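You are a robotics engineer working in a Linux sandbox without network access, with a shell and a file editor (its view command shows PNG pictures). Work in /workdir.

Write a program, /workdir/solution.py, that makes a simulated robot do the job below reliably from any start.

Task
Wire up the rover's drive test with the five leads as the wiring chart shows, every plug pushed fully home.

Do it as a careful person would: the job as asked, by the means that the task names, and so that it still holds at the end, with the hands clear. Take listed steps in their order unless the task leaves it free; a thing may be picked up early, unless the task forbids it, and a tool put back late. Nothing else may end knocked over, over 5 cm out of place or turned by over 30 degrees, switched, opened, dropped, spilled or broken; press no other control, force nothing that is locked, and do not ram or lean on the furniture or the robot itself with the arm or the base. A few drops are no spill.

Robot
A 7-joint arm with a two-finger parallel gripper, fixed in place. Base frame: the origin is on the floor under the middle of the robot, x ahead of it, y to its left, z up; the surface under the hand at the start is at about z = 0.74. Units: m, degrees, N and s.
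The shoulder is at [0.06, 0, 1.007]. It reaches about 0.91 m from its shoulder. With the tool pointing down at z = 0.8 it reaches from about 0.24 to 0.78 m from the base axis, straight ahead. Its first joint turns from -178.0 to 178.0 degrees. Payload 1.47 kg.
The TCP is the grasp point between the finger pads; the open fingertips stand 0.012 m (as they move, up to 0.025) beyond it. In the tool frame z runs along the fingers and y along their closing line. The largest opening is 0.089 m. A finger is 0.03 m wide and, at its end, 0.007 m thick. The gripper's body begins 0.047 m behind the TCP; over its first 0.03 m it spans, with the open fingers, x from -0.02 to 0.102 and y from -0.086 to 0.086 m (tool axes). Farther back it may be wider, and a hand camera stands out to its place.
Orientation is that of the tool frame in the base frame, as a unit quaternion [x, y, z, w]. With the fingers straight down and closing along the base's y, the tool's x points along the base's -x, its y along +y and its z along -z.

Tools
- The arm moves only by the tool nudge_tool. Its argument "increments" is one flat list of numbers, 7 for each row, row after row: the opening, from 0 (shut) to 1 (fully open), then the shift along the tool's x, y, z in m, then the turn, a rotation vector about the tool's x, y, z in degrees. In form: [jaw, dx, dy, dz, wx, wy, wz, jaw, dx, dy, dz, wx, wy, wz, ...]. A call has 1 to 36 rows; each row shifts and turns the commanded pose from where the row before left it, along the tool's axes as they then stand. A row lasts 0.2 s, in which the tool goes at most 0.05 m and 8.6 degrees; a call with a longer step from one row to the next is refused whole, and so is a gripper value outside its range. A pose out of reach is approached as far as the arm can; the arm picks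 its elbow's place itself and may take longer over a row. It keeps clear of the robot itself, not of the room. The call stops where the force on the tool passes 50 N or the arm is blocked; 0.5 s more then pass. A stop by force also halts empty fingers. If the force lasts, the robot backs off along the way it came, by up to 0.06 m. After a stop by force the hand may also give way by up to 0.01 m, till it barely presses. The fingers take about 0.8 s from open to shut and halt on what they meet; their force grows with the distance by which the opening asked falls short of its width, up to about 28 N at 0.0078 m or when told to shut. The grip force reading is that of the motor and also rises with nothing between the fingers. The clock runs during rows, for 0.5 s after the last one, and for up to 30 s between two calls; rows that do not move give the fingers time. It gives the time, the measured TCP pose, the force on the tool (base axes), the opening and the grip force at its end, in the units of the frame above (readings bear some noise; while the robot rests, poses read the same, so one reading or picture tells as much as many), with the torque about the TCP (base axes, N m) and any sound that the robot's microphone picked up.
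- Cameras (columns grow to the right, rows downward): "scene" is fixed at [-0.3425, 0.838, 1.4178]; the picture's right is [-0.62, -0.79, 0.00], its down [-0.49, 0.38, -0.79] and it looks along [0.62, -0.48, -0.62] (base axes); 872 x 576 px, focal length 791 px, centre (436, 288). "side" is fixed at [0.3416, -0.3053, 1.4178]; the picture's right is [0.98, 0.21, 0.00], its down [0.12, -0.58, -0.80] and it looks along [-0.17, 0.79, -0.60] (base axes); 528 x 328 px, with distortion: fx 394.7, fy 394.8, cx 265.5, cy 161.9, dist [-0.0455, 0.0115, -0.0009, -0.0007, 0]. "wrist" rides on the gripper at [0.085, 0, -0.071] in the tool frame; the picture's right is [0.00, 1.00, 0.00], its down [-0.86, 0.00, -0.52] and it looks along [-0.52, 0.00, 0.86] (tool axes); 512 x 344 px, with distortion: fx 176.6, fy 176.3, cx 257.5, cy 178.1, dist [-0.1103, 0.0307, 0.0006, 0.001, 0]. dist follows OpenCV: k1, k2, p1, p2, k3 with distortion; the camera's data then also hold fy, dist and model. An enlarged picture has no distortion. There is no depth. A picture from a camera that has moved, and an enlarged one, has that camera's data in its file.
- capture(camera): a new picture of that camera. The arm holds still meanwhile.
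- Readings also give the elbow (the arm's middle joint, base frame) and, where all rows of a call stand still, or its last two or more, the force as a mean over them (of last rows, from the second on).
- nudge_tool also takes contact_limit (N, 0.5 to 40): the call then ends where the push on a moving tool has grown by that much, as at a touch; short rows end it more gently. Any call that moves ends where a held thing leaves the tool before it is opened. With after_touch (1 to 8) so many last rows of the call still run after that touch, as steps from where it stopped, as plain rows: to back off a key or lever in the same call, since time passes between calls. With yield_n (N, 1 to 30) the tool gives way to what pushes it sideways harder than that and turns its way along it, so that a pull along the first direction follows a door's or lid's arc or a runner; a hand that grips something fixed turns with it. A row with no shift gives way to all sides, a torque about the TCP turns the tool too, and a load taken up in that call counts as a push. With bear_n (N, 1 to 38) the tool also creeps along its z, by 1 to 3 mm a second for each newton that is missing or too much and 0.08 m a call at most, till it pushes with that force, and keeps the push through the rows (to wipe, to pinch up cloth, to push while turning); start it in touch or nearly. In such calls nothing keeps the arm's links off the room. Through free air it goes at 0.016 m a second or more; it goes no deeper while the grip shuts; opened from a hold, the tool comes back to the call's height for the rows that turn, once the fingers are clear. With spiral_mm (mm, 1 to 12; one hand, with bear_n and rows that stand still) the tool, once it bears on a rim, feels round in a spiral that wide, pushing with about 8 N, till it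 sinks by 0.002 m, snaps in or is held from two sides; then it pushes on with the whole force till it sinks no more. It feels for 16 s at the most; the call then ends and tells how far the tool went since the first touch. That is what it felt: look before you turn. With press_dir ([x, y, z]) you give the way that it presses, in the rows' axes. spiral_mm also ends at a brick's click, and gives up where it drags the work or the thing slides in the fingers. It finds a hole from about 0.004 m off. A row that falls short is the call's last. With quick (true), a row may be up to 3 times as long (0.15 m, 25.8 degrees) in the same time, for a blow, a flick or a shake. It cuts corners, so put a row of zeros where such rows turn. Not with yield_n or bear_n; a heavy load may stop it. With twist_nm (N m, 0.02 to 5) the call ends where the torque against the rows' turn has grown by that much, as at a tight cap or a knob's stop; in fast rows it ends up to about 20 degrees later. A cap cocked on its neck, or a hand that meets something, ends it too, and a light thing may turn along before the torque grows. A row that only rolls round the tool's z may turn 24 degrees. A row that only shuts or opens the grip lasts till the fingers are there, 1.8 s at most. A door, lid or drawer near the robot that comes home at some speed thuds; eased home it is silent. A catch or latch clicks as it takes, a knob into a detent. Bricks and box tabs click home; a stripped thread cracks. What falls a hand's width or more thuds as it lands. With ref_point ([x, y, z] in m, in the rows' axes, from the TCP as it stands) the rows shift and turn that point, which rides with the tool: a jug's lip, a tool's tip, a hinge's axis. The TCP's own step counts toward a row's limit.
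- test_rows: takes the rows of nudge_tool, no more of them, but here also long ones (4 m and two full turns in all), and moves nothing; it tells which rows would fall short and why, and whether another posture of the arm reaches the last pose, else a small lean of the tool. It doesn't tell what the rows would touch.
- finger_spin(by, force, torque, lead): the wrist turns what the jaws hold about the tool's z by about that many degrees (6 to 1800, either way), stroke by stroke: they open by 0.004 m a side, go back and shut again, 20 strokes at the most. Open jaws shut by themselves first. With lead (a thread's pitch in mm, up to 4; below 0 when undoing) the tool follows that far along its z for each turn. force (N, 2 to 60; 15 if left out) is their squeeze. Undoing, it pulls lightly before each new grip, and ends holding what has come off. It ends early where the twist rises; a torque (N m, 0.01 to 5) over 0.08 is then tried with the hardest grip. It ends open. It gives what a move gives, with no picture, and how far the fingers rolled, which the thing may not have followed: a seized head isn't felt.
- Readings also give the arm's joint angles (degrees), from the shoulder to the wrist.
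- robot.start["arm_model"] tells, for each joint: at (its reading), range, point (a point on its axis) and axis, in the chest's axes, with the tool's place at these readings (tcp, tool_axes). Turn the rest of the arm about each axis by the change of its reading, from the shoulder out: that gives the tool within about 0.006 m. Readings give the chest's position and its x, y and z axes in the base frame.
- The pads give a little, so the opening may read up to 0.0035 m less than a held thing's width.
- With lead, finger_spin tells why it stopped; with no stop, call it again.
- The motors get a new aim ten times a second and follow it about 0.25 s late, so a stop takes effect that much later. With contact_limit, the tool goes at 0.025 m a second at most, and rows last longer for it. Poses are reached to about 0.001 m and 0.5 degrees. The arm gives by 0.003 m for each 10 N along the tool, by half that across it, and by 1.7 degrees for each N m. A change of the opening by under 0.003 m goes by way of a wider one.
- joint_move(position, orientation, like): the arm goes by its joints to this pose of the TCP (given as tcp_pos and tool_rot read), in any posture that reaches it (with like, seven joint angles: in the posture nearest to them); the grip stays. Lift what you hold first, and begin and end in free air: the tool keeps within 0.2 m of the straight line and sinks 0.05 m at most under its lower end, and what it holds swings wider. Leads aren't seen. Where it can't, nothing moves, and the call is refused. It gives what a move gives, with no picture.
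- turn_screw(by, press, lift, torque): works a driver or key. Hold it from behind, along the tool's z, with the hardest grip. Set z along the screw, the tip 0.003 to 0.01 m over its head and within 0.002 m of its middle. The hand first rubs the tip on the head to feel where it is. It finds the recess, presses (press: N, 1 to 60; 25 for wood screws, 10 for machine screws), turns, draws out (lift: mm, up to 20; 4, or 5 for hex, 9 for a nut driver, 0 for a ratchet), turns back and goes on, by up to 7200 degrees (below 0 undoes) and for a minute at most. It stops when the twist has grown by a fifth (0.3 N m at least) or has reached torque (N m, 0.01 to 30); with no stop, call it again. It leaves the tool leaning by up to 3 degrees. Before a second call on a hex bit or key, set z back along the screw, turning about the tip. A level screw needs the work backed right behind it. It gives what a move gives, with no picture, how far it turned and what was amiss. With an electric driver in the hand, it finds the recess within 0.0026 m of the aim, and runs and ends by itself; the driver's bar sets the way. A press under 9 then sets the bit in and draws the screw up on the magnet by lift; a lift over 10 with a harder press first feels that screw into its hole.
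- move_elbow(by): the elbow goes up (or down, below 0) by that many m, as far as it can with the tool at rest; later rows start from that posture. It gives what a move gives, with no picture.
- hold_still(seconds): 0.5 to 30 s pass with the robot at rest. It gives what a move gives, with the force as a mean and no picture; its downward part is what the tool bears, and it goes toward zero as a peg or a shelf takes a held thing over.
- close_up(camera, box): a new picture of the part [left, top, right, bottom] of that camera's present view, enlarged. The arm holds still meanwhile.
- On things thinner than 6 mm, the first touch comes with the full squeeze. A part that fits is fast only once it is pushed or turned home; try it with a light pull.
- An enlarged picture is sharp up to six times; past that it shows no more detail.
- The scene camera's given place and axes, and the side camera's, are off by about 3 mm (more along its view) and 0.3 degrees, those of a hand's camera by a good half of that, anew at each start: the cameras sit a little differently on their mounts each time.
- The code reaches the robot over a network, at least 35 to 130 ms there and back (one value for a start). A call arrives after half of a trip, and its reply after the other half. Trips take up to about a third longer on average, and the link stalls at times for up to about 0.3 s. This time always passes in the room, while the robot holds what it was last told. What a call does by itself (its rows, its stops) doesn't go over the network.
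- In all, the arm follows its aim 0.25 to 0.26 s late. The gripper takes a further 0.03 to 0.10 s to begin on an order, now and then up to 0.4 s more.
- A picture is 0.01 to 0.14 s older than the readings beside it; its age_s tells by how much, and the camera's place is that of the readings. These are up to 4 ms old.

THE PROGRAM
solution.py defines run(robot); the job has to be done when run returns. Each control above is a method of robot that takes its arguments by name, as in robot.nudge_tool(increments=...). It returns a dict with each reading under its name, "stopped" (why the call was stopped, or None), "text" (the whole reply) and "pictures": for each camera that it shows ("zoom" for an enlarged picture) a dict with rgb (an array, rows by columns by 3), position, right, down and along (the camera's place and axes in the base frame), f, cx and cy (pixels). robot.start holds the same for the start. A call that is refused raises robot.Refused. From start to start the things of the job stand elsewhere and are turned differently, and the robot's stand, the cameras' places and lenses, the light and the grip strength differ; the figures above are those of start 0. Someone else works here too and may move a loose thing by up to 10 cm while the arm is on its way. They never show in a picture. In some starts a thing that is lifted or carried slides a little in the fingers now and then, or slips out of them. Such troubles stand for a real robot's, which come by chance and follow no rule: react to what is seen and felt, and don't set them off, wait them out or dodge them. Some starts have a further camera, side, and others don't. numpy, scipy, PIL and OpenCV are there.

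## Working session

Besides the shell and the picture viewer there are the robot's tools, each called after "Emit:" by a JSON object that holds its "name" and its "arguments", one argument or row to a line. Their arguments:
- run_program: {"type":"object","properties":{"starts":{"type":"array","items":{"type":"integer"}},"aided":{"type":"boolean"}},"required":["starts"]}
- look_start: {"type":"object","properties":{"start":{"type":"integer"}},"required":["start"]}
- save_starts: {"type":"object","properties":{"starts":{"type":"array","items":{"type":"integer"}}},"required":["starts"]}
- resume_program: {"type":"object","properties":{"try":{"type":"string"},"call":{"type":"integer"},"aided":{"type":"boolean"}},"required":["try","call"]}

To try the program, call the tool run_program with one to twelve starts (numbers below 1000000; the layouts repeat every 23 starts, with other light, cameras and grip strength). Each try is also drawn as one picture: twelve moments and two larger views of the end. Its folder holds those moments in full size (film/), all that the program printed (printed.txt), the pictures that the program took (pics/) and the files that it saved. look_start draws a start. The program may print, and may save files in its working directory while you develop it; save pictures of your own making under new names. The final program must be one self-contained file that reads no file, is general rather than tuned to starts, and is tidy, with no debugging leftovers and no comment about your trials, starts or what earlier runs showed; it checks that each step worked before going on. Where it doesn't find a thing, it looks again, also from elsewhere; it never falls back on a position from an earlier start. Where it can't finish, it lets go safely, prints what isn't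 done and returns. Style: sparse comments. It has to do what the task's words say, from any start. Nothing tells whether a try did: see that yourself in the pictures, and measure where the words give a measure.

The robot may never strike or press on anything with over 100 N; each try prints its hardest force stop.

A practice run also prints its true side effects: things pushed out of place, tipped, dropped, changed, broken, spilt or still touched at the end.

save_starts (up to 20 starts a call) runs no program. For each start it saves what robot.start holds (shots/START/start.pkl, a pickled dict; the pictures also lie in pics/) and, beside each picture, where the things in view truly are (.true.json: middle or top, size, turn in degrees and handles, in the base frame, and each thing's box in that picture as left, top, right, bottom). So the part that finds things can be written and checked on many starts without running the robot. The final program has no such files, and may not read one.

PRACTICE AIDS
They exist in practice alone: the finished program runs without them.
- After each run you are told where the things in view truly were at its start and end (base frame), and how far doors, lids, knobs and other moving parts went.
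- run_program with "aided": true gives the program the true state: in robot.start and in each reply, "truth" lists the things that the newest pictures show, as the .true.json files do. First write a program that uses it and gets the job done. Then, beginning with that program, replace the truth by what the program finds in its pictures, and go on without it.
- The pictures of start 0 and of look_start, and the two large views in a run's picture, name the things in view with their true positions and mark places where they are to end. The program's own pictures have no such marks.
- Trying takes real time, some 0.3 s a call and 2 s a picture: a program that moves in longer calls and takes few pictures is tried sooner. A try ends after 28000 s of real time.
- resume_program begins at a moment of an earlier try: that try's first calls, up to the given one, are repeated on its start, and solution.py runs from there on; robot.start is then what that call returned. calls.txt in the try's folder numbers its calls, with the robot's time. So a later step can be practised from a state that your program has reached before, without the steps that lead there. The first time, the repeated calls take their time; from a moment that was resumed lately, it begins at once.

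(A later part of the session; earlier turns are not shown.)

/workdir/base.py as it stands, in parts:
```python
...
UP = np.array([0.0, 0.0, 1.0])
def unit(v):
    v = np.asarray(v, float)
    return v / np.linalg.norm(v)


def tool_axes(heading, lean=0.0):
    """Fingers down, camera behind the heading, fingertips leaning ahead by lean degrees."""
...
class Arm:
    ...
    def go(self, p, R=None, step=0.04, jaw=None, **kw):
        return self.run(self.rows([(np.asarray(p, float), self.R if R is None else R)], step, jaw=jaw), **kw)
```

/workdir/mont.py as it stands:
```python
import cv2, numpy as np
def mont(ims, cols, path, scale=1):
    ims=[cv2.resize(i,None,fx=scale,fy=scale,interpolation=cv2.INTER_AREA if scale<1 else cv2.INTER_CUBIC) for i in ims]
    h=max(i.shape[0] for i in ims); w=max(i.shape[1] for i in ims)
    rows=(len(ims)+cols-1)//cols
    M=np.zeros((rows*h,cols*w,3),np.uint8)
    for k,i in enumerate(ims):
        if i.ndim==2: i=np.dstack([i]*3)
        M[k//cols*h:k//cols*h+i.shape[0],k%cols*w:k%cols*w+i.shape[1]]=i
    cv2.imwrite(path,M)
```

Emit:
{"name": "run_program", "arguments": {
  "starts": [0],
  "aided": true
}}

```text
start 0: the program ran to its end; ended at 16 s after 19 calls; force stops 0; side effects: none; picture: runs/003_start0/film.png
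truly, at the start (base frame, m): yellow motor lead middle [0.031, 0.386, 0.739]; yellow motor plug middle [0.023, 0.497, 0.746], turned -20.0 degrees; yellow motor plug middle [0.108, 0.467, 0.747], turned -20.0 degrees; red power lead middle [0.082, 0.436, 0.743]; red power plug middle [0.154, 0.522, 0.746], turned -64.0 degrees; red power plug middle [0.194, 0.441, 0.746], turned -64.0 degrees; white data lead middle [0.222, 0.345, 0.744]; white data plug middle [0.26, 0.449, 0.746], turned -43.0 degrees; white data plug middle [0.326, 0.388, 0.746], turned -45.0 degrees; blue network lead middle [0.285, 0.327, 0.743]; blue network plug middle [0.311, 0.437, 0.746], turned -36.0 degrees; blue network plug middle [0.383, 0.384, 0.746], turned -36.0 degrees; yellow motor lead middle [0.339, 0.196, 0.743]; yellow motor plug middle [0.359, 0.306, 0.746], turned -34.0 degrees; yellow motor plug middle [0.434, 0.256, 0.746], turned -34.0 degrees
truly, at the end (base frame, m): yellow motor lead middle [0.031, 0.386, 0.739]; yellow motor plug middle [0.023, 0.497, 0.746], turned -20.0 degrees; yellow motor plug middle [0.108, 0.467, 0.747], turned -20.0 degrees; red power lead middle [0.082, 0.436, 0.743]; red power plug middle [0.154, 0.522, 0.746], turned -64.0 degrees; red power plug middle [0.194, 0.441, 0.746], turned -64.0 degrees; white data lead middle [0.222, 0.345, 0.744]; white data plug middle [0.26, 0.449, 0.746], turned -43.0 degrees; white data plug middle [0.326, 0.388, 0.746], turned -45.0 degrees; blue network lead middle [0.285, 0.327, 0.743]; blue network plug middle [0.311, 0.437, 0.746], turned -36.0 degrees; blue network plug middle [0.383, 0.384, 0.746], turned -36.0 degrees; yellow motor lead middle [0.339, 0.196, 0.743]; yellow motor plug middle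 [0.359, 0.306, 0.746], turned -34.0 degrees; yellow motor plug middle [0.434, 0.256, 0.746], turned -34.0 degrees; wiring chart middle [0.519, 0.634, 0.873], turned -55.0 degrees
]), 'down': array([0.4457, 0.4428, 0.778 ]), 'along': array([ 0.55  ,  0.5502, -0.6283]), 'f': 405.8, 'cx': 263.1, 'cy': 142.9, 'age_s': 0.121, 'rgb': (346, 512, 3)}
0.92 times; it has an f, cx and cy of its own
{'position': array([0.2026, 0.433 , 0.8468]), 'right': array([-0.7063,  0.7079,  0.0018]), 'down': array([0.4457, 0.4428, 0.7781]), 'along': array([ 0.55  ,  0.5503, -0.6282]), 'f': 161.8, 'cx': 258.1, 'cy': 179.9, 'age_s': 0.117, 'rgb': (346, 512, 3)}
5.67 times; it has an f, cx and cy of its own
{'position': array([0.2026, 0.433 , 0.8468]), 'right': array([-0.7063,  0.7079,  0.0018]), 'down': array([0.4457, 0.4428, 0.7781]), 'along': array([ 0.55  ,  0.5503, -0.6282]), 'f': 1001.4, 'cx': 299.5, 'cy': 46.4, 'age_s': 0.114, 'rgb': (346, 512, 3)}
clock: 7.3
tcp_pos: [0.1296, 0.4893, 0.7967]
tool_rot: [-0.381, 0.925, 0.0, 0.001]
contact_force: [-0.8, -0.5, -0.4]
moment: [0.01, 0.01, -0.03]
finger_gap: 0.0889
grasp_force: 0.0
joint angles: [75.4, 19.5, 6.6, 122.8, -3.7, 37.9, -140.2]
elbow: [0.0898, 0.1446, 1.2667]
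joints allow a turn about the tool's z of: [350.0, -70.0]
chest position: [0.0, 0.0, 1.0071]
chest axes: [[1.0, 0.0001, 0.0], [-0.0001, 1.0, 0.0], [0.0, 0.0, 1.0]]
clock: 9.7
tcp_pos: [0.1753, 0.5436, 0.7955]
tool_rot: [-0.384, 0.923, -0.002, 0.0]
contact_force: [0.7, 1.0, 0.5]
moment: [-0.07, -0.01, 0.01]
finger_gap: 0.0889
grasp_force: 0.1
joint angles: [71.9, 29.3, 6.8, 107.3, -4.9, 43.9, -143.9]
elbow: [0.1136, 0.1813, 1.2347]
joints allow a turn about the tool's z of: [350.0, -60.0]
chest position: [0.0, 0.0001, 1.0071]
chest axes: [[1.0, 0.0, 0.0], [0.0, 1.0, -0.0001], [0.0, 0.0001, 1.0]]
clock: 12.4
tcp_pos: [0.2806, 0.4712, 0.7949]
tool_rot: [-0.385, 0.923, 0.0, -0.001]
contact_force: [-0.3, 0.3, 0.7]
moment: [0.03, -0.04, -0.02]
finger_gap: 0.0889
grasp_force: 0.1
joint angles: [61.1, 23.6, 4.0, 116.5, -2.5, 40.1, -158.6]
elbow: [0.1346, 0.1488, 1.2512]
joints allow a turn about the tool's z of: [360.0, -50.0]
chest position: [0.0, 0.0, 1.0071]
chest axes: [[1.0, 0.0, 0.0], [0.0, 1.0, 0.0], [0.0, 0.0, 1.0]]
clock: 15.4
tcp_pos: [0.3324, 0.4588, 0.7971]
tool_rot: [-0.383, 0.924, 0.001, -0.001]
contact_force: [0.0, -0.4, 0.2]
moment: [-0.04, 0.02, -0.01]
finger_gap: 0.0889
grasp_force: 0.1
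joint angles: [57.8, 25.3, 1.5, 113.2, -0.7, 41.5, -165.3]
elbow: [0.1539, 0.1478, 1.2482]
joints allow a turn about the tool's z of: [360.0, -50.0]
chest position: [0.0, 0.0, 1.0071]
chest axes: [[1.0, 0.0, 0.0], [0.0, 1.0, 0.0], [0.0, 0.0, 1.0]]
```

```bash
cd /workdir; ls runs/003_start0 runs/003_start0/*/; cat runs/003_start0/calls.txt; head -60 runs/003_start0/printed.txt | cut -c1-200; python3 -c "
from mont import *
import pickle,glob
o=pickle.load(open(glob.glob('runs/003_start0/**/out.pkl',recursive=True)[0],'rb'))
ims=[]
for k,v in o.items():
    for c,p in v.items(): print(k,c); ims.append(p['rgb'][...,::-1].copy())
mont(ims,3,'v/a.png')
"
```

```text
runs/003_start0:
calls.txt
film
film.png
out.pkl
pics
printed.txt
solution.py

runs/003_start0/film/:
00_0s.png
01_0s.png
02_5s.png
03_5s.png
04_5s.png
05_5s.png
06_11s.png
07_11s.png
08_11s.png
09_11s.png
10_16s.png
11_16s.png

runs/003_start0/pics/:
000_scene.json
000_scene.png
000_side.json
000_side.png
000_wrist.json
000_wrist.png
002_wrist.json
002_wrist.png
004_wrist.json
004_wrist.png
005_zoom.json
005_zoom.png
006_zoom.json
006_zoom.png
007_zoom.json
007_zoom.png
011_zoom.json
011_zoom.png
014_zoom.json
014_zoom.png
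018_zoom.json
018_zoom.png
021_zoom.json
021_zoom.png
1 1.8 s nudge_tool
2 1.9 s capture
3 3.7 s nudge_tool
4 3.9 s capture
5 4.0 s close_up
6 4.1 s close_up
7 4.2 s close_up
8 5.5 s nudge_tool
9 7.3 s nudge_tool
10 7.4 s close_up
11 8.4 s nudge_tool
12 9.7 s nudge_tool
13 9.8 s close_up
14 11.0 s nudge_tool
15 12.4 s nudge_tool
16 12.5 s close_up
17 13.6 s nudge_tool
18 15.4 s nudge_tool
19 15.5 s close_up
clock: 1.8
tcp_pos: [0.2348, 0.4645, 0.96]
tool_rot: [-0.385, 0.923, 0.0, -0.001]
contact_force: [-0.3, 0.1, 0.2]
moment: [-0.01, 0.02, 0.0]
finger_gap: 0.0889
grasp_force: 0.0
joint angles: [66.5, 5.5, 2.9, 111.6, -0.2, 62.9, -155.7]
elbow: [0.0914, 0.0727, 1.2941]
joints allow a turn about the tool's z of: [330.0, -20.0]
chest position: [0.0, 0.0, 1.0071]
chest axes: [[1.0, 0.0, 0.0], [0.0, 1.0, 0.0], [0.0, 0.0, 1.0]]
dict_keys([])
taken
clock: 3.7
tcp_pos: [0.2759, 0.5063, 0.8096]
tool_rot: [-0.376, 0.91, 0.067, 0.159]
contact_force: [0.5, 0.4, 0.0]
moment: [-0.01, -0.01, 0.0]
finger_gap: 0.0889
grasp_force: 0.2
joint angles: [72.4, 20.1, -5.3, 126.3, -20.8, 16.2, -138.1]
elbow: [0.1135, 0.1411, 1.2636]
joints allow a turn about the tool's z of: [360.0, -60.0]
chest position: [0.0, 0.0, 1.0071]
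chest axes: [[1.0, 0.0, 0.0], [0.0, 1.0, 0.0], [0.0, 0.0, 1.0]]
2.30 times; it has an f, cx and cy of its own
{'position': array([0.2025, 0.4331, 0.8468]), 'right': array([-0.7063,  0.7079,  0.0018]), 'down': array([0.4457, 0.4428, 0.778 ]), 'along': array([ 0.55  ,  0.5502, -0.6283]), 'f': 405.8, 'cx': 263.1
0.92 times; it has an f, cx and cy of its own
{'position': array([0.2026, 0.433 , 0.8468]), 'right': array([-0.7063,  0.7079,  0.0018]), 'down': array([0.4457, 0.4428, 0.7781]), 'along': array([ 0.55  ,  0.5503, -0.6282]), 'f': 161.8, 'cx': 258.1
5.67 times; it has an f, cx and cy of its own
{'position': array([0.2026, 0.433 , 0.8468]), 'right': array([-0.7063,  0.7079,  0.0018]), 'down': array([0.4457, 0.4428, 0.7781]), 'along': array([ 0.55  ,  0.5503, -0.6282]), 'f': 1001.4, 'cx': 299.
clock: 7.3
tcp_pos: [0.1296, 0.4893, 0.7967]
tool_rot: [-0.381, 0.925, 0.0, 0.001]
contact_force: [-0.8, -0.5, -0.4]
moment: [0.01, 0.01, -0.03]
finger_gap: 0.0889
grasp_force: 0.0
joint angles: [75.4, 19.5, 6.6, 122.8, -3.7, 37.9, -140.2]
elbow: [0.0898, 0.1446, 1.2667]
joints allow a turn about the tool's z of: [350.0, -70.0]
chest position: [0.0, 0.0, 1.0071]
chest axes: [[1.0, 0.0001, 0.0], [-0.0001, 1.0, 0.0], [0.0, 0.0, 1.0]]
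clock: 9.7
tcp_pos: [0.1753, 0.5436, 0.7955]
tool_rot: [-0.384, 0.923, -0.002, 0.0]
contact_force: [0.7, 1.0, 0.5]
moment: [-0.07, -0.01, 0.01]
finger_gap: 0.0889
grasp_force: 0.1
joint angles: [71.9, 29.3, 6.8, 107.3, -4.9, 43.9, -143.9]
elbow: [0.1136, 0.1813, 1.2347]
joints allow a turn about the tool's z of: [350.0, -60.0]
chest position: [0.0, 0.0001, 1.0071]
chest axes: [[1.0, 0.0, 0.0], [0.0, 1.0, -0.0001], [0.0, 0.0001, 1.0]]
clock: 12.4
tcp_pos: [0.2806, 0.4712, 0.7949]
tool_rot: [-0.385, 0.923, 0.0, -0.001]
contact_force: [-0.3, 0.3, 0.7]
top wrist
n wrist
nz zoom
nz2 zoom
nz3 zoom
y zoom
r zoom
w zoom
b zoom
```

View /workdir/v/a.png

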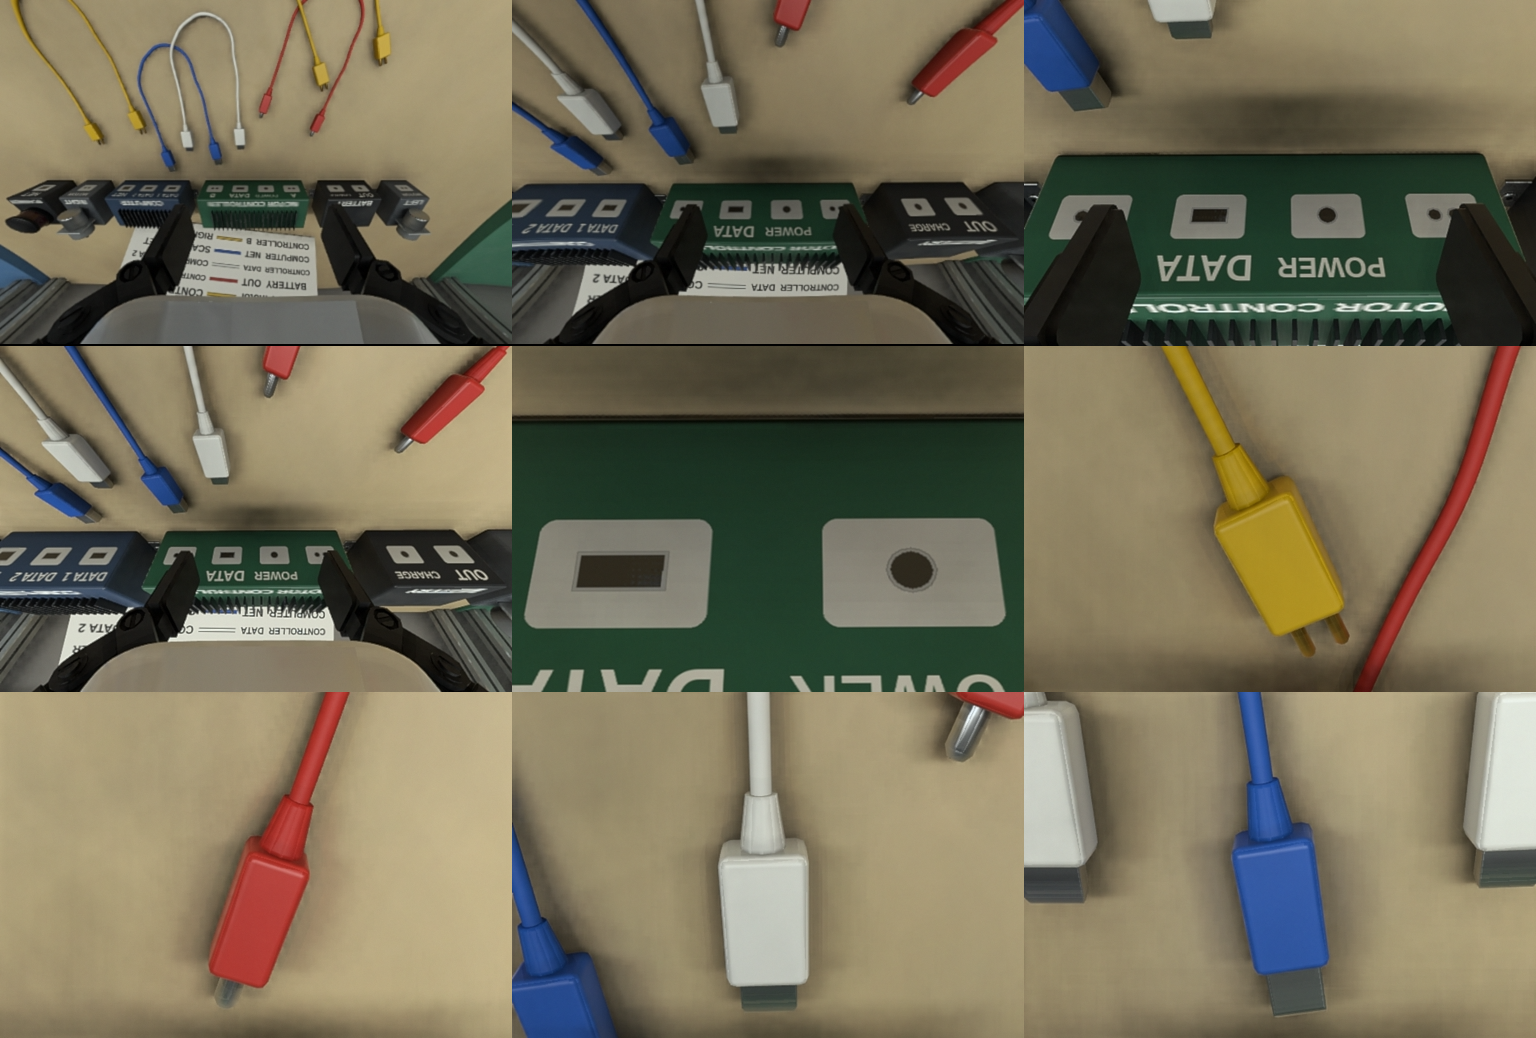

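```bash
cd /workdir; cat >> base.py <<'E'


class View:
    """A picture with its camera; enlarged pictures have no distortion."""

    def __init__(self, pic):
        self.rgb = pic["rgb"]
        self.c = np.array(pic["position"], float)
        self.R = Rot.from_matrix(np.column_stack([pic["right"], pic["down"], pic["along"]])).as_matrix()
        self.K = np.array([[pic["f"], 0, pic["cx"]], [0, pic.get("fy", pic["f"]), pic["cy"]], [0, 0, 1.0]])
        self.dist = np.array(pic["dist"], float) if "dist" in pic else None

    def project(self, P):
        q = (np.asarray(P, float) - self.c) @ self.R
        z = np.maximum(q[..., 2], 1e-6)
        x, y = q[..., 0] / z, q[..., 1] / z
        if self.dist is not None:
            k1, k2, p1, p2, k3 = self.dist
            r2 = np.minimum(x * x + y * y, 50.0)
            g = 1 + r2 * (k1 + r2 * (k2 + r2 * k3))
            x, y = x * g + 2 * p1 * x * y + p2 * (r2 + 2 * x * x), y * g + 2 * p2 * x * y + p1 * (r2 + 2 * y * y)
        return np.stack([x * self.K[0, 0] + self.K[0, 2], y * self.K[1, 1] + self.K[1, 2]], -1)
E
cat base.py > solution.py; cat >> solution.py <<'E'

import pickle
def zoom(robot, cam, P, half):
    v = View(robot.capture(camera=cam)["pictures"][cam])
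    u = v.project(P)
    r = robot.close_up(camera=cam, box=[int(u[0]-half*1.5), int(u[1]-half), int(u[0]+half*1.5), int(u[1]+half)])
    return r["pictures"]["zoom"]
def run(robot):
    a = Arm(robot)
    h = unit([1, 1, 0]); l = np.array([-h[1], h[0], 0])
    c = np.array([0.305, 0.535, 0.74])
    out = {}
    a.go(c - h * 0.12 + UP * 0.22, tool_axes(h, 0))
    for name, s in [("A", .055), ("D", -0.018), ("N", -0.2)]:
        r = a.go(c + l * s - h * 0.01 + UP * 0.11, tool_axes(h, 35)); print(r["text"])
        r = a.go(c + l * s - h * 0.03 + UP * 0.04, tool_axes(h, 35)); print(r["text"])
        out[name] = zoom(robot, "wrist", c + l * s + UP * 0.025, 28)
        r = a.go(c + l * s - h * 0.03 + UP * 0.11)
    a.go(c - h * 0.12 + UP * 0.2, tool_axes(h, 0))
    a.go(c - h * 0.12 + UP * 0.2, tool_axes(-l, 0))
    r = a.go(c - h * 0.12 + UP * 0.2, tool_axes(-h, 0)); print(r["text"])
    for name, p in [("y", [0.108, 0.467, 0.747]), ("r", [0.154, 0.522, 0.746]), ("w", [0.26, 0.449, 0.746]), ("b", [0.311, 0.437, 0.746])]:
        p = np.array(p)
        r = a.go(p + UP * 0.06 + h * 0.03, tool_axes(-h, 0)); print(r["text"])
        out[name] = zoom(robot, "wrist", p + h * 0.01, 28)
    pickle.dump(out, open("out.pkl", "wb"))
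E
```

```text
(no output)
```

Emit:
{"name": "run_program", "arguments": {
  "starts": [0]
}}

```text
start 0: the program ran to its end; ended at 31 s after 31 calls; force stops 1, the hardest at 50 N; side effects: none; picture: runs/004_start0/film.png
truly, at the start (base frame, m): yellow motor lead middle [0.031, 0.386, 0.739]; yellow motor plug middle [0.023, 0.497, 0.746], turned -20.0 degrees; yellow motor plug middle [0.108, 0.467, 0.747], turned -20.0 degrees; red power lead middle [0.082, 0.436, 0.743]; red power plug middle [0.154, 0.522, 0.746], turned -64.0 degrees; red power plug middle [0.194, 0.441, 0.746], turned -64.0 degrees; white data lead middle [0.222, 0.345, 0.744]; white data plug middle [0.26, 0.449, 0.746], turned -43.0 degrees; white data plug middle [0.326, 0.388, 0.746], turned -45.0 degrees; blue network lead middle [0.285, 0.327, 0.743]; blue network plug middle [0.311, 0.437, 0.746], turned -36.0 degrees; blue network plug middle [0.383, 0.384, 0.746], turned -36.0 degrees; yellow motor lead middle [0.339, 0.196, 0.743]; yellow motor plug middle [0.359, 0.306, 0.746], turned -34.0 degrees; yellow motor plug middle [0.434, 0.256, 0.746], turned -34.0 degrees
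truly, at the end (base frame, m): yellow motor lead middle [0.031, 0.386, 0.739]; yellow motor plug middle [0.023, 0.497, 0.746], turned -20.0 degrees; yellow motor plug middle [0.108, 0.467, 0.747], turned -20.0 degrees; red power lead middle [0.082, 0.436, 0.743]; red power plug middle [0.154, 0.522, 0.746], turned -64.0 degrees; red power plug middle [0.194, 0.441, 0.746], turned -64.0 degrees; white data lead middle [0.222, 0.345, 0.744]; white data plug middle [0.26, 0.449, 0.746], turned -43.0 degrees; white data plug middle [0.326, 0.388, 0.746], turned -45.0 degrees; blue network lead middle [0.285, 0.327, 0.743]; blue network plug middle [0.311, 0.437, 0.746], turned -36.0 degrees; blue network plug middle [0.383, 0.384, 0.746], turned -36.0 degrees; yellow motor lead middle [0.339, 0.196, 0.743]; yellow motor plug middle [0.359, 0.306, 0.746], turned -34.0 degrees; yellow motor plug middle [0.434, 0.256, 0.746], turned -34.0 degrees; wiring chart middle [0.519, 0.634, 0.873], turned -55.0 degrees
st at 50 N
stopped in row 2: the force on the tool passed its limit at 50 N (the readings are from after the stop); the commanded pose is now the measured one
clock: 24.0
tcp_pos: [0.2202, 0.4497, 0.9398]
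tool_rot: [0.924, 0.383, -0.001, -0.001]
contact_force: [-0.3, 0.3, 0.2]
moment: [0.04, 0.0, 0.0]
finger_gap: 0.0889
grasp_force: 0.0
joint angles: [32.8, 3.9, 38.3, 117.9, -2.7, 59.1, 27.5]
elbow: [0.0935, 0.0607, 1.2963]
joints allow a turn about the tool's z of: [140.0, -200.0]
chest position: [0.0, 0.0, 1.0071]
chest axes: [[1.0, 0.0, 0.0], [0.0, 1.0, 0.0], [0.0, 0.0, 1.0]]
stops so far: 1, the hardest at 50 N
clock: 25.6
tcp_pos: [0.128, 0.4888, 0.8075]
tool_rot: [0.924, 0.383, -0.001, 0.0]
contact_force: [-0.2, -0.2, 0.0]
moment: [0.02, 0.01, 0.0]
finger_gap: 0.0889
grasp_force: 0.1
joint angles: [44.3, 23.0, 39.0, 121.8, -21.4, 42.1, 52.1]
elbow: [0.1456, 0.1293, 1.2584]
joints allow a turn about the tool's z of: [130.0, -250.0]
chest position: [0.0, 0.0, 1.0071]
chest axes: [[1.0, 0.0, 0.0], [0.0, 1.0, 0.0], [0.0, 0.0, 1.0]]
stops so far: 1, the hardest at 50 N
clock: 27.1
tcp_pos: [0.1758, 0.543, 0.8069]
tool_rot: [0.924, 0.383, 0.001, 0.003]
contact_force: [-0.4, 0.1, -0.1]
moment: [0.02, 0.02, -0.03]
finger_gap: 0.0889
grasp_force: 0.2
joint angles: [47.3, 33.0, 34.6, 106.2, -24.8, 48.6, 49.3]
elbow: [0.1694, 0.165, 1.2303]
joints allow a turn about the tool's z of: [170.0, -250.0]
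chest position: [0.0, 0.0, 1.0071]
chest axes: [[1.0, 0.0, 0.0], [0.0, 1.0, 0.0], [0.0, 0.0, 1.0]]
stops so far: 1, the hardest at 50 N
clock: 29.0
tcp_pos: [0.2819, 0.4693, 0.8041]
tool_rot: [0.924, 0.383, 0.0, 0.0]
contact_force: [-0.4, 0.5, -0.6]
moment: [0.01, 0.01, 0.02]
finger_gap: 0.0889
grasp_force: 0.0
joint angles: [32.5, 26.6, 34.1, 116.0, -21.4, 43.5, 34.5]
elbow: [0.1885, 0.1153, 1.2513]
joints allow a turn about the tool's z of: [190.0, -230.0]
chest position: [0.0001, 0.0, 1.0071]
chest axes: [[1.0, -0.0001, 0.0], [0.0001, 1.0, 0.0], [0.0, 0.0, 1.0]]
stops so far: 1, the hardest at 50 N
clock: 30.4
tcp_pos: [0.3327, 0.458, 0.8065]
tool_rot: [0.924, 0.382, -0.001, -0.003]
contact_force: [-0.1, 0.6, 0.6]
moment: [0.02, -0.03, 0.0]
finger_gap: 0.0889
grasp_force: 0.1
joint angles: [28.7, 28.3, 32.7, 112.6, -20.8, 44.8, 28.4]
elbow: [0.2018, 0.1117, 1.2453]
joints allow a turn about the tool's z of: [160.0, -230.0]
chest position: [0.0, 0.0, 1.0071]
chest axes: [[1.0, -0.0001, 0.0], [0.0001, 1.0, 0.0], [0.0, 0.0, 1.0]]
stops so far: 1, the hardest at 50 N
```

```bash
cd /workdir; grep -E "^(clock|tcp|joint a|stopped|row|contact)" runs/004_start0/printed.txt | head -40 | cut -c1-200; cat > showpk.py <<'E'
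from mont import *
import pickle,sys
o=pickle.load(open(sys.argv[1]+'/out.pkl','rb'))
ims=[]
for k,p in o.items():
    i=p['rgb'][...,::-1].copy(); cv2.putText(i,str(k),(5,20),0,.6,(0,0,255),1); ims.append(i)
mont(ims,int(sys.argv[2]) if len(sys.argv)>2 else 3,'v/a.png')
E
python3 showpk.py runs/004_start0
```

```text
clock: 3.6
tcp_pos: [0.2584, 0.5657, 0.8483]
contact_force: [-0.4, -0.1, 0.1]
joint angles: [84.3, 21.7, -15.0, 120.4, -53.2, 11.9, -103.1]
clock: 4.8
tcp_pos: [0.2451, 0.5525, 0.7805]
contact_force: [-0.4, -0.1, 0.4]
joint angles: [95.0, 31.5, -27.7, 119.4, -72.6, 2.8, -78.2]
clock: 8.1
tcp_pos: [0.3091, 0.5165, 0.8495]
contact_force: [0.3, -0.9, -0.2]
joint angles: [79.1, 18.1, -18.7, 126.5, -60.4, 5.3, -103.0]
clock: 9.2
tcp_pos: [0.2962, 0.5047, 0.7845]
contact_force: [-0.3, 2.3, 1.0]
joint angles: [109.4, 39.0, -54.4, 123.7, -75.8, -16.4, -73.3]
clock: 13.2
tcp_pos: [0.4398, 0.3878, 0.8495]
contact_force: [0.1, -0.4, 0.4]
joint angles: [42.8, 14.5, -6.8, 134.5, -59.1, -7.6, -127.4]
clock: 14.4
tcp_pos: [0.4296, 0.3781, 0.8063]
contact_force: [-2.4, -0.3, 0.5]
joint angles: [68.1, 23.0, -33.4, 137.0, -52.9, -19.1, -127.7]
stopped in row 2: the force on the tool passed its limit at 50 N (the readings are from after the stop); the commanded pose is now the measured one
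clock: 24.0
tcp_pos: [0.2202, 0.4497, 0.9398]
contact_force: [-0.3, 0.3, 0.2]
joint angles: [32.8, 3.9, 38.3, 117.9, -2.7, 59.1, 27.5]
clock: 25.6
tcp_pos: [0.128, 0.4888, 0.8075]
contact_force: [-0.2, -0.2, 0.0]
joint angles: [44.3, 23.0, 39.0, 121.8, -21.4, 42.1, 52.1]
clock: 27.1
tcp_pos: [0.1758, 0.543, 0.8069]
contact_force: [-0.4, 0.1, -0.1]
joint angles: [47.3, 33.0, 34.6, 106.2, -24.8, 48.6, 49.3]
clock: 29.0
tcp_pos: [0.2819, 0.4693, 0.8041]
contact_force: [-0.4, 0.5, -0.6]
```

View /workdir/v/a.png

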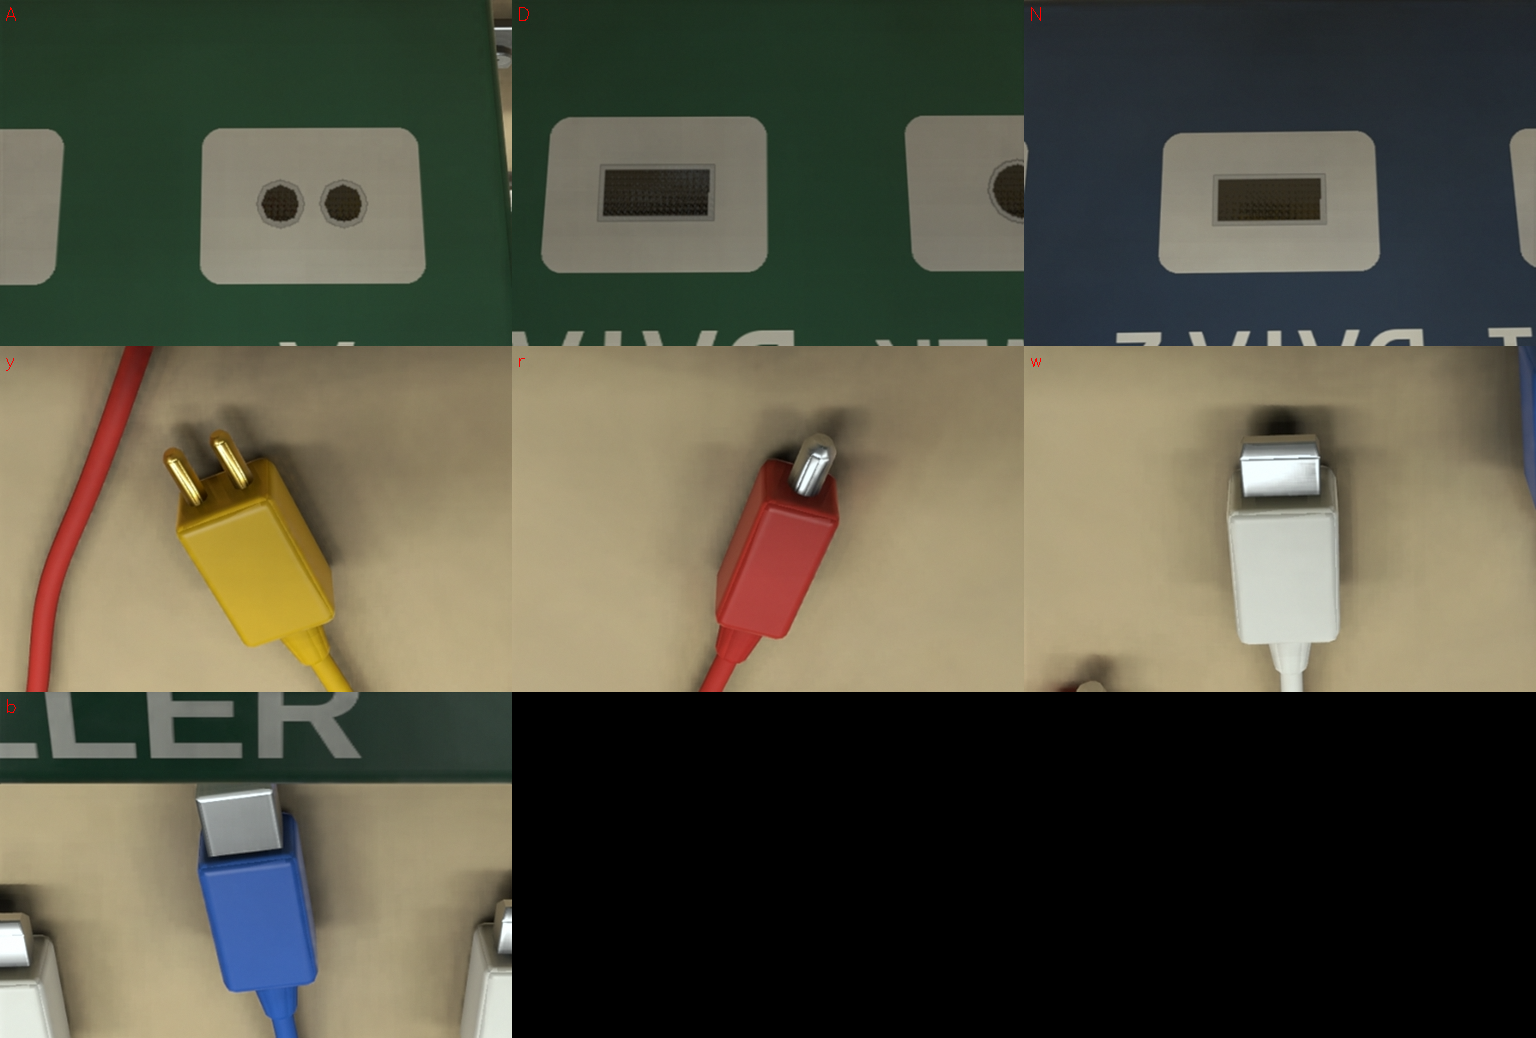

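```bash
cd /workdir
python3 - <<'E'
import json,numpy as np,pickle,cv2
for s in range(26):
    T={}
    for c in ['scene','wrist','side']:
        for t in json.load(open(f'shots/{s}/pics/000_{c}.true.json'))['things']:
            T[(t['name'],tuple(t['centre']))]=t
    P=[t for t in T.values() if 'plug' in t['name']]
    C=np.array([t['centre'] for t in P])
    d=pickle.load(open(f'shots/{s}/start.pkl','rb'))
    cols=[]
    for c in ['scene','wrist','side']:
        im=d['pictures'][c]['rgb']; hsv=cv2.cvtColor(im,cv2.COLOR_RGB2HSV)
        m=(hsv[...,0]>10)&(hsv[...,0]<30)&(hsv[...,1]>50)&(hsv[...,1]<150)&(hsv[...,2]>80)
        cols.append(np.median(im[m],0).astype(int).tolist())
    print(s,len(P),C.mean(0).round(3),C[:,2].min(),C[:,2].max(),sorted(set(t['tilt'] for t in P)),round(np.mean([t['yaw'] for t in P])),cols,[n for n,_ in T if 'plug' not in n and 'lead' not in n])
E
```

```text
0 10 [0.255 0.415 0.746] 0.746 0.747 [89, 90] -40 [[151, 130, 95], [143, 131, 99], [136, 120, 90]] []
1 10 [0.43  0.329 0.746] 0.746 0.746 [90] -37 [[149, 130, 100], [159, 137, 105], [152, 134, 104]] []
2 10 [0.411 0.443 0.746] 0.746 0.747 [89, 90] -55 [[146, 119, 81], [124, 110, 81], [138, 115, 82]] []
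3 10 [0.358 0.468 0.746] 0.746 0.746 [90] -40 [[160, 139, 106], [145, 126, 96], [162, 143, 110]] []
4 10 [0.302 0.435 0.746] 0.746 0.746 [90] -49 [[191, 164, 122], [135, 122, 93], [153, 126, 91]] []
5 10 [0.383 0.349 0.746] 0.746 0.746 [90] -54 [[174, 147, 109], [157, 140, 113], [168, 139, 102]] []
6 10 [0.474 0.332 0.746] 0.746 0.746 [90] -42 [[168, 137, 101], [178, 154, 117], [144, 118, 85]] []
7 10 [0.462 0.386 0.746] 0.746 0.747 [88, 90] -44 [[164, 137, 102], [157, 130, 95], [147, 118, 86]] []
8 10 [0.377 0.329 0.746] 0.746 0.747 [88, 90] -46 [[177, 153, 116], [145, 122, 91], [147, 124, 93]] []
9 10 [0.333 0.516 0.746] 0.746 0.747 [89, 90] -48 [[174, 147, 106], [163, 137, 101], [166, 138, 100]] []
10 10 [0.341 0.4   0.746] 0.746 0.747 [90] -40 [[154, 124, 88], [149, 126, 95], [140, 124, 94]] []
11 10 [0.405 0.382 0.746] 0.746 0.746 [90] -45 [[152, 129, 98], [133, 104, 76], [143, 118, 89]] []
12 10 [0.386 0.409 0.746] 0.746 0.747 [88, 90] -46 [[156, 129, 92], [141, 113, 81], [133, 111, 80]] []
13 10 [0.408 0.368 0.746] 0.746 0.747 [88, 90] -36 [[131, 105, 73], [144, 116, 81], [136, 110, 78]] []
14 10 [0.369 0.398 0.746] 0.746 0.747 [89, 90] -36 [[174, 145, 103], [130, 112, 81], [167, 137, 98]] []
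15 10 [0.369 0.442 0.746] 0.746 0.747 [90] -41 [[157, 145, 116], [144, 132, 106], [141, 132, 104]] []
16 10 [0.52  0.33  0.746] 0.746 0.747 [89, 90] -41 [[145, 120, 89], [154, 126, 93], [155, 125, 92]] []
17 10 [0.392 0.357 0.746] 0.746 0.747 [88, 90] -34 [[189, 153, 109], [168, 141, 101], [157, 131, 91]] []
18 10 [0.439 0.314 0.746] 0.746 0.747 [88, 90] -46 [[165, 145, 107], [160, 133, 98], [143, 117, 84]] []
19 10 [0.502 0.37  0.746] 0.746 0.747 [88, 90] -54 [[165, 140, 103], [163, 143, 107], [137, 121, 90]] []
20 10 [0.338 0.48  0.746] 0.746 0.747 [88, 90] -58 [[134, 116, 89], [168, 149, 114], [171, 140, 106]] []
21 10 [0.407 0.4   0.746] 0.746 0.746 [90] -38 [[145, 116, 84], [146, 117, 87], [125, 101, 75]] []
22 10 [0.349 0.504 0.746] 0.746 0.747 [88, 90] -45 [[191, 170, 134], [185, 168, 133], [156, 136, 105]] []
23 10 [0.255 0.415 0.746] 0.746 0.747 [89, 90] -40 [[131, 107, 76], [144, 114, 83], [135, 112, 79]] ['wiring chart']
24 10 [0.43  0.329 0.746] 0.746 0.746 [90] -37 [[139, 113, 78], [133, 108, 76], [152, 122, 85]] []
25 10 [0.411 0.443 0.746] 0.746 0.747 [89, 90] -55 [[170, 143, 106], [138, 115, 84], [136, 115, 86]] []
```

```bash
cd /workdir; cat > see.py <<'E'


def chroma(rgb, blur=0.7):
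    """Log ratios red/green and blue/green, and log brightness."""
    g = np.log(cv2.GaussianBlur(rgb.astype(np.float32), (0, 0), blur) + 6.0)
    return g[..., 0] - g[..., 1], g[..., 2] - g[..., 1], g[..., 1]


def lookup(img, uv, outside=0.0):
    shape = uv.shape[:-1]
    flat = np.clip(uv.reshape(-1, 2), -9, 9999).astype(np.float32)
    pad = np.zeros((-len(flat) % 1024, 2), np.float32)
    grid = np.concatenate([flat, pad]).reshape(-1, 1024, 2)
    out = cv2.remap(img, grid, None, cv2.INTER_LINEAR, borderMode=cv2.BORDER_CONSTANT, borderValue=[outside] * 3)
    return out.reshape(-1, *img.shape[2:])[:len(flat)].reshape(*shape, *img.shape[2:])


def frame_axes(angle):
    """Columns: ahead, left, up."""
    return Rot.from_euler("z", angle).as_matrix()


def locate_row(views):
    """Rough place and heading of the controller's front, from the colours of the row of units."""
    pattern = [("green", a, s, z) for a, z in ((0.004, 0.012), (0.008, 0.048)) for s in np.linspace(-0.08, 0.08, 7)]
    pattern += [("navy", a, s, z) for a, z in ((0.004, 0.012), (0.008, 0.048)) for s in np.linspace(-0.23, -0.13, 5)]
    pattern += [("black", 0.02, s, 0.045) for s in (0.145, 0.17, 0.195)]
    pattern += [("bench", -0.018, s, 0.0) for s in np.linspace(-0.3, 0.25, 8)]
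    pattern += [("bench", -0.15, s, 0.0) for s in np.linspace(-0.3, 0.25, 4)]
    maps = []
    for v in views:
        rg, bg, lum = chroma(v.rgb)
        maps.append({"green": (rg < -0.2) & (bg < -0.03) & (bg > -0.6) & (lum < 4.8),
                     "navy": (rg < -0.08) & (bg > 0.08) & (lum < 4.6),
                     "black": (lum < 4.1) & (np.abs(bg) < 0.25) & (rg > -0.08),
                     "bench": (rg > 0.03) & (rg < 0.32) & (bg < -0.15) & (bg > -0.5) & (lum > 4.1)})

    def best(xs, ys, angles):
        X, Y = np.meshgrid(xs, ys)
        layers = {}
        pad = 0.36
        gx, gy = (np.arange(t[0] - pad, t[-1] + pad, 0.004) for t in (xs, ys))
        for kind, _, _, z in pattern:
            if (kind, z) not in layers:
                P = np.dstack([*np.meshgrid(gx, gy), np.full((len(gy), len(gx)), TABLE + z)])
                hit = sum(lookup(m[kind].astype(np.float32), v.project(P)) for v, m in zip(views, maps))
                layers[kind, z] = cv2.GaussianBlur(hit / len(views), (0, 0), 0.8)
        found = []
        for angle in angles:
            A, score = frame_axes(angle), 0
            for kind, a, s, z in pattern:
                d = A @ [a, s, 0]
                score = score + lookup(layers[kind, z], np.dstack([X + d[0] - gx[0], Y + d[1] - gy[0]]) / 0.004)
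            i = np.unravel_index(np.argmax(score), score.shape)
            found.append((score[i] / len(pattern), X[i], Y[i], angle))
        return max(found)

    _, x, y, angle = best(np.arange(-0.4, 0.9, 0.012), np.arange(-0.9, 0.9, 0.012), np.radians(np.arange(-120, 121, 5)))
    near = np.arange(-0.04, 0.041, 0.002)
    score, x, y, angle = best(x + near, y + near, angle + np.radians(np.arange(-7, 7.1, 0.5)))
    return score, np.array([x, y, TABLE]), angle
E
sed -i 's/^UP = .*/&\nTABLE = 0.74/' base.py
cat base.py see.py > lib.py
python3 - <<'E'
from lib import *
import pickle,json
out={}
for s in range(26):
    d=pickle.load(open(f'shots/{s}/start.pkl','rb'))
    V={c:View(p) for c,p in d['pictures'].items()}
    t=time.time()
    r=locate_row([V['scene'],V['wrist']])
    r2=locate_row([V['wrist']])
    r3=locate_row([V['scene']])
    print(s,*[f"| {q[0]:.2f} {q[1][:2].round(3)} {np.degrees(q[2]):.1f}" for q in (r,r2,r3)],round(time.time()-t,1))
E
```

```text
0 | 0.75 [0.328 0.534] 45.5 | 0.84 [0.304 0.522] 46.0 | 0.82 [0.33  0.532] 45.5 2.6
1 | 0.74 [0.482 0.42 ] 46.0 | 0.68 [0.48  0.422] 46.5 | 0.82 [0.472 0.432] 46.5 2.6
2 | 0.63 [0.442 0.544] 45.5 | 0.75 [0.446 0.528] 46.0 | 0.65 [0.442 0.546] 45.5 2.5
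3 | 0.64 [0.386 0.58 ] 48.0 | 0.50 [0.856 0.222] 70.0 | 0.82 [0.386 0.582] 49.0 2.9
4 | 0.79 [0.382 0.518] 46.0 | 0.77 [0.4   0.548] 45.0 | 0.91 [0.398 0.504] 45.0 2.7
5 | 0.77 [0.45 0.45] 46.0 | 0.80 [0.446 0.456] 46.0 | 0.81 [0.436 0.452] 46.5 2.5
6 | 0.58 [0.492 0.406] 48.0 | 0.53 [0.512 0.388] 47.0 | 0.67 [0.49  0.414] 41.5 2.0
7 | 0.65 [0.48  0.488] 46.0 | 0.62 [0.498 0.518] 44.5 | 0.79 [0.478 0.486] 46.5 2.2
8 | 0.64 [0.424 0.412] 43.5 | 0.49 [0.438 0.392] 45.5 | 0.92 [0.416 0.388] 45.5 2.3
9 | 0.60 [0.372 0.596] 46.0 | 0.61 [0.372 0.594] 46.0 | 0.73 [0.39  0.606] 45.0 2.0
10 | 0.62 [0.382 0.522] 46.0 | 0.61 [0.392 0.514] 46.5 | 0.68 [0.382 0.522] 46.5 1.8
11 | 0.72 [0.448 0.45 ] 46.5 | 0.59 [0.45 0.45] 46.0 | 0.89 [0.44  0.428] 46.5 2.1
12 | 0.49 [0.888 0.11 ] 63.0 | 0.53 [0.834 0.08 ] 43.5 | 0.75 [0.394 0.506] 46.5 2.4
13 | 0.65 [0.448 0.456] 45.5 | 0.64 [0.448 0.454] 46.5 | 0.68 [0.446 0.46 ] 45.0 2.4
14 | 0.66 [0.412 0.488] 47.5 | 0.67 [0.44 0.5 ] 46.5 | 0.83 [0.42  0.476] 45.0 2.3
15 | 0.84 [0.424 0.54 ] 46.0 | 0.73 [0.424 0.54 ] 46.0 | 0.95 [0.422 0.542] 46.0 2.3
16 | 0.53 [-0.004  0.836] 123.5 | 0.51 [0.02  0.906] 106.0 | 0.68 [0.512 0.502] 45.5 2.3
17 | 0.58 [0.412 0.49 ] 47.0 | 0.60 [0.442 0.508] 43.5 | 0.62 [0.412 0.492] 47.5 1.9
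18 | 0.62 [0.492 0.448] 45.5 | 0.53 [0.482 0.416] 46.5 | 0.78 [0.49  0.448] 45.5 1.5
19 | 0.62 [0.524 0.45 ] 46.5 | 0.57 [0.536 0.436] 45.0 | 0.72 [0.524 0.45 ] 46.5 1.6
20 | 0.60 [0.372 0.6  ] 45.0 | 0.56 [0.372 0.598] 45.0 | 0.81 [0.382 0.614] 45.5 1.8
21 | 0.62 [0.46  0.512] 45.0 | 0.55 [0.46 0.51] 47.5 | 0.74 [0.46  0.514] 44.5 1.9
22 | 0.75 [0.402 0.572] 45.5 | 0.71 [0.424 0.632] 45.0 | 0.84 [0.394 0.566] 49.5 1.4
23 | 0.57 [0.318 0.536] 44.5 | 0.53 [0.318 0.538] 44.5 | 0.64 [0.32 0.53] 45.0 1.5
24 | 0.60 [0.476 0.424] 45.0 | 0.61 [0.5   0.452] 44.0 | 0.67 [0.474 0.424] 44.5 1.5
25 | 0.66 [0.46 0.51] 46.0 | 0.58 [0.472 0.544] 44.5 | 0.76 [0.46  0.508] 45.5 1.6
```

```bash
cd /workdir; python3 - <<'E'
s=open('see.py').read()
s=s.replace('''            A, score = frame_axes(angle), 0
            for kind, a, s, z in pattern:
                d = A @ [a, s, 0]
                score = score + lookup(layers[kind, z], np.dstack([X + d[0] - gx[0], Y + d[1] - gy[0]]) / 0.004)
            i = np.unravel_index(np.argmax(score), score.shape)
            found.append((score[i] / len(pattern), X[i], Y[i], angle))
''','''            A, hits = frame_axes(angle), {}
            for kind, a, s, z in pattern:
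                d = A @ [a, s, 0]
                at = np.dstack([X + d[0] - gx[0], Y + d[1] - gy[0]]) / 0.004
                hits.setdefault(kind, []).append(lookup(layers[kind, z], at))
            score = np.prod([np.mean(hits[k], 0) ** w for k, w in weights.items()], 0)
            i = np.unravel_index(np.argmax(score), score.shape)
            found.append((score[i], X[i], Y[i], angle))
''').replace('''    maps = []
''','''    weights = {"green": 0.3, "navy": 0.25, "black": 0.1, "bench": 0.35}
    maps = []
''')
open('see.py','w').write(s)
E
cat base.py see.py > lib.py
python3 - <<'E'
from lib import *
import pickle,json
out={}
for s in range(26):
    d=pickle.load(open(f'shots/{s}/start.pkl','rb'))
    V={c:View(p) for c,p in d['pictures'].items()}
    t=time.time()
    r=locate_row([V['scene'],V['wrist']])
    r2=locate_row([V['wrist']])
    r3=locate_row(list(V.values()))
    print(s,*[f"| {q[0]:.2f} {q[1][:2].round(3)} {np.degrees(q[2]):.1f}" for q in (r,r2,r3)],round(time.time()-t,1))
E
```

```text
0 | 0.74 [0.328 0.534] 45.5 | 0.83 [0.304 0.522] 46.0 | 0.71 [0.306 0.524] 47.0 1.9
1 | 0.73 [0.482 0.42 ] 46.5 | 0.62 [0.506 0.424] 60.0 | 0.76 [0.484 0.42 ] 46.0 2.0
2 | 0.59 [0.478 0.512] 52.0 | 0.70 [0.448 0.526] 46.0 | 0.56 [0.478 0.514] 51.5 1.9
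3 | 0.63 [0.386 0.58 ] 49.0 | 0.22 [0.45  0.464] 4.5 | 0.66 [0.394 0.584] 46.5 2.2
4 | 0.79 [0.398 0.502] 46.0 | 0.74 [0.378 0.52 ] 46.5 | 0.68 [0.388 0.548] 45.5 2.7
5 | 0.74 [0.45 0.45] 46.0 | 0.78 [0.448 0.454] 46.0 | 0.64 [0.458 0.45 ] 44.0 2.7
6 | 0.53 [0.492 0.406] 48.0 | 0.32 [0.56  0.346] 86.0 | 0.46 [0.502 0.414] 43.0 2.6
7 | 0.60 [0.48  0.486] 46.5 | 0.56 [0.486 0.52 ] 46.5 | 0.54 [0.504 0.474] 49.5 1.9
8 | 0.62 [0.424 0.412] 44.0 | 0.30 [0.51  0.356] 40.0 | 0.56 [0.424 0.414] 43.5 2.0
9 | 0.58 [0.39  0.606] 45.0 | 0.53 [0.41  0.616] 43.5 | 0.57 [0.39  0.594] 52.5 1.8
10 | 0.55 [0.39  0.514] 46.0 | 0.59 [0.392 0.514] 46.5 | 0.58 [0.392 0.55 ] 46.5 2.0
11 | 0.68 [0.452 0.448] 46.5 | 0.37 [0.494 0.444] 60.5 | 0.55 [0.45 0.45] 47.5 2.0
12 | 0.47 [0.428 0.472] 47.5 | 0.25 [0.478 0.37 ] 1.0 | 0.46 [0.432 0.502] 46.0 1.9
13 | 0.50 [0.468 0.494] 52.0 | 0.50 [0.474 0.46 ] 60.0 | 0.45 [0.456 0.478] 58.0 1.7
14 | 0.65 [0.42  0.516] 46.5 | 0.65 [0.438 0.5  ] 47.0 | 0.61 [0.436 0.5  ] 46.0 1.8
15 | 0.81 [0.424 0.54 ] 46.5 | 0.39 [0.504 0.504] 33.5 | 0.77 [0.428 0.542] 46.5 1.8
16 | 0.52 [0.528 0.486] 45.5 | 0.42 [0.53  0.498] 50.0 | 0.46 [0.526 0.486] 46.0 2.0
17 | 0.50 [0.44  0.508] 43.0 | 0.55 [0.446 0.506] 43.0 | 0.47 [0.418 0.494] 50.0 2.3
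18 | 0.62 [0.492 0.448] 45.5 | 0.47 [0.502 0.42 ] 61.0 | 0.57 [0.49  0.448] 46.0 2.0
19 | 0.59 [0.524 0.448] 47.0 | 0.31 [0.574 0.346] 1.0 | 0.62 [0.522 0.45 ] 47.0 1.9
20 | 0.59 [0.388 0.61 ] 40.5 | 0.54 [0.372 0.598] 45.0 | 0.52 [0.398 0.586] 53.5 1.9
21 | 0.55 [0.458 0.514] 45.0 | 0.48 [0.476 0.536] 56.0 | 0.51 [0.448 0.534] 51.5 1.9
22 | 0.74 [0.402 0.572] 45.5 | 0.64 [0.422 0.596] 52.5 | 0.73 [0.376 0.598] 46.0 1.8
23 | 0.50 [0.31  0.544] 45.5 | 0.41 [0.416 0.524] -52.0 | 0.50 [0.324 0.538] 47.0 1.9
24 | 0.54 [0.502 0.454] 43.0 | 0.55 [0.514 0.42 ] 58.0 | 0.51 [0.504 0.454] 42.5 2.3
25 | 0.63 [0.46  0.512] 46.5 | 0.55 [0.486 0.52 ] 48.0 | 0.61 [0.46  0.508] 46.5 2.7
```

```bash
cd /workdir; python3 - <<'E'
from lib import *
from mont import *
import pickle
ims=[]
for s in (13,12,2):
  d=pickle.load(open(f'shots/{s}/start.pkl','rb'))
  for c in ('scene','wrist'):
    v=View(d['pictures'][c])
    rg,bg,lum=chroma(v.rgb)
    m={"green": (rg < -0.2) & (bg < -0.03) & (bg > -0.6) & (lum < 4.8),
                     "navy": (rg < -0.08) & (bg > 0.08) & (lum < 4.6),
                     "black": (lum < 4.1) & (np.abs(bg) < 0.25) & (rg > -0.08),
                     "bench": (rg > 0.03) & (rg < 0.32) & (bg < -0.15) & (bg > -0.5) & (lum > 4.1)}
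    o=v.rgb[...,::-1].copy()
    q=o.copy()
    for k,col in dict(black=(255,0,255),bench=(0,200,255),green=(0,255,0),navy=(255,0,0)).items(): q[m[k]]=col
    ims.append(cv2.resize(q,(512,344)))
    if c=='wrist': ims.append(o)
mont(ims,3,'v/a.png')
E
```

```text
(no output)
```

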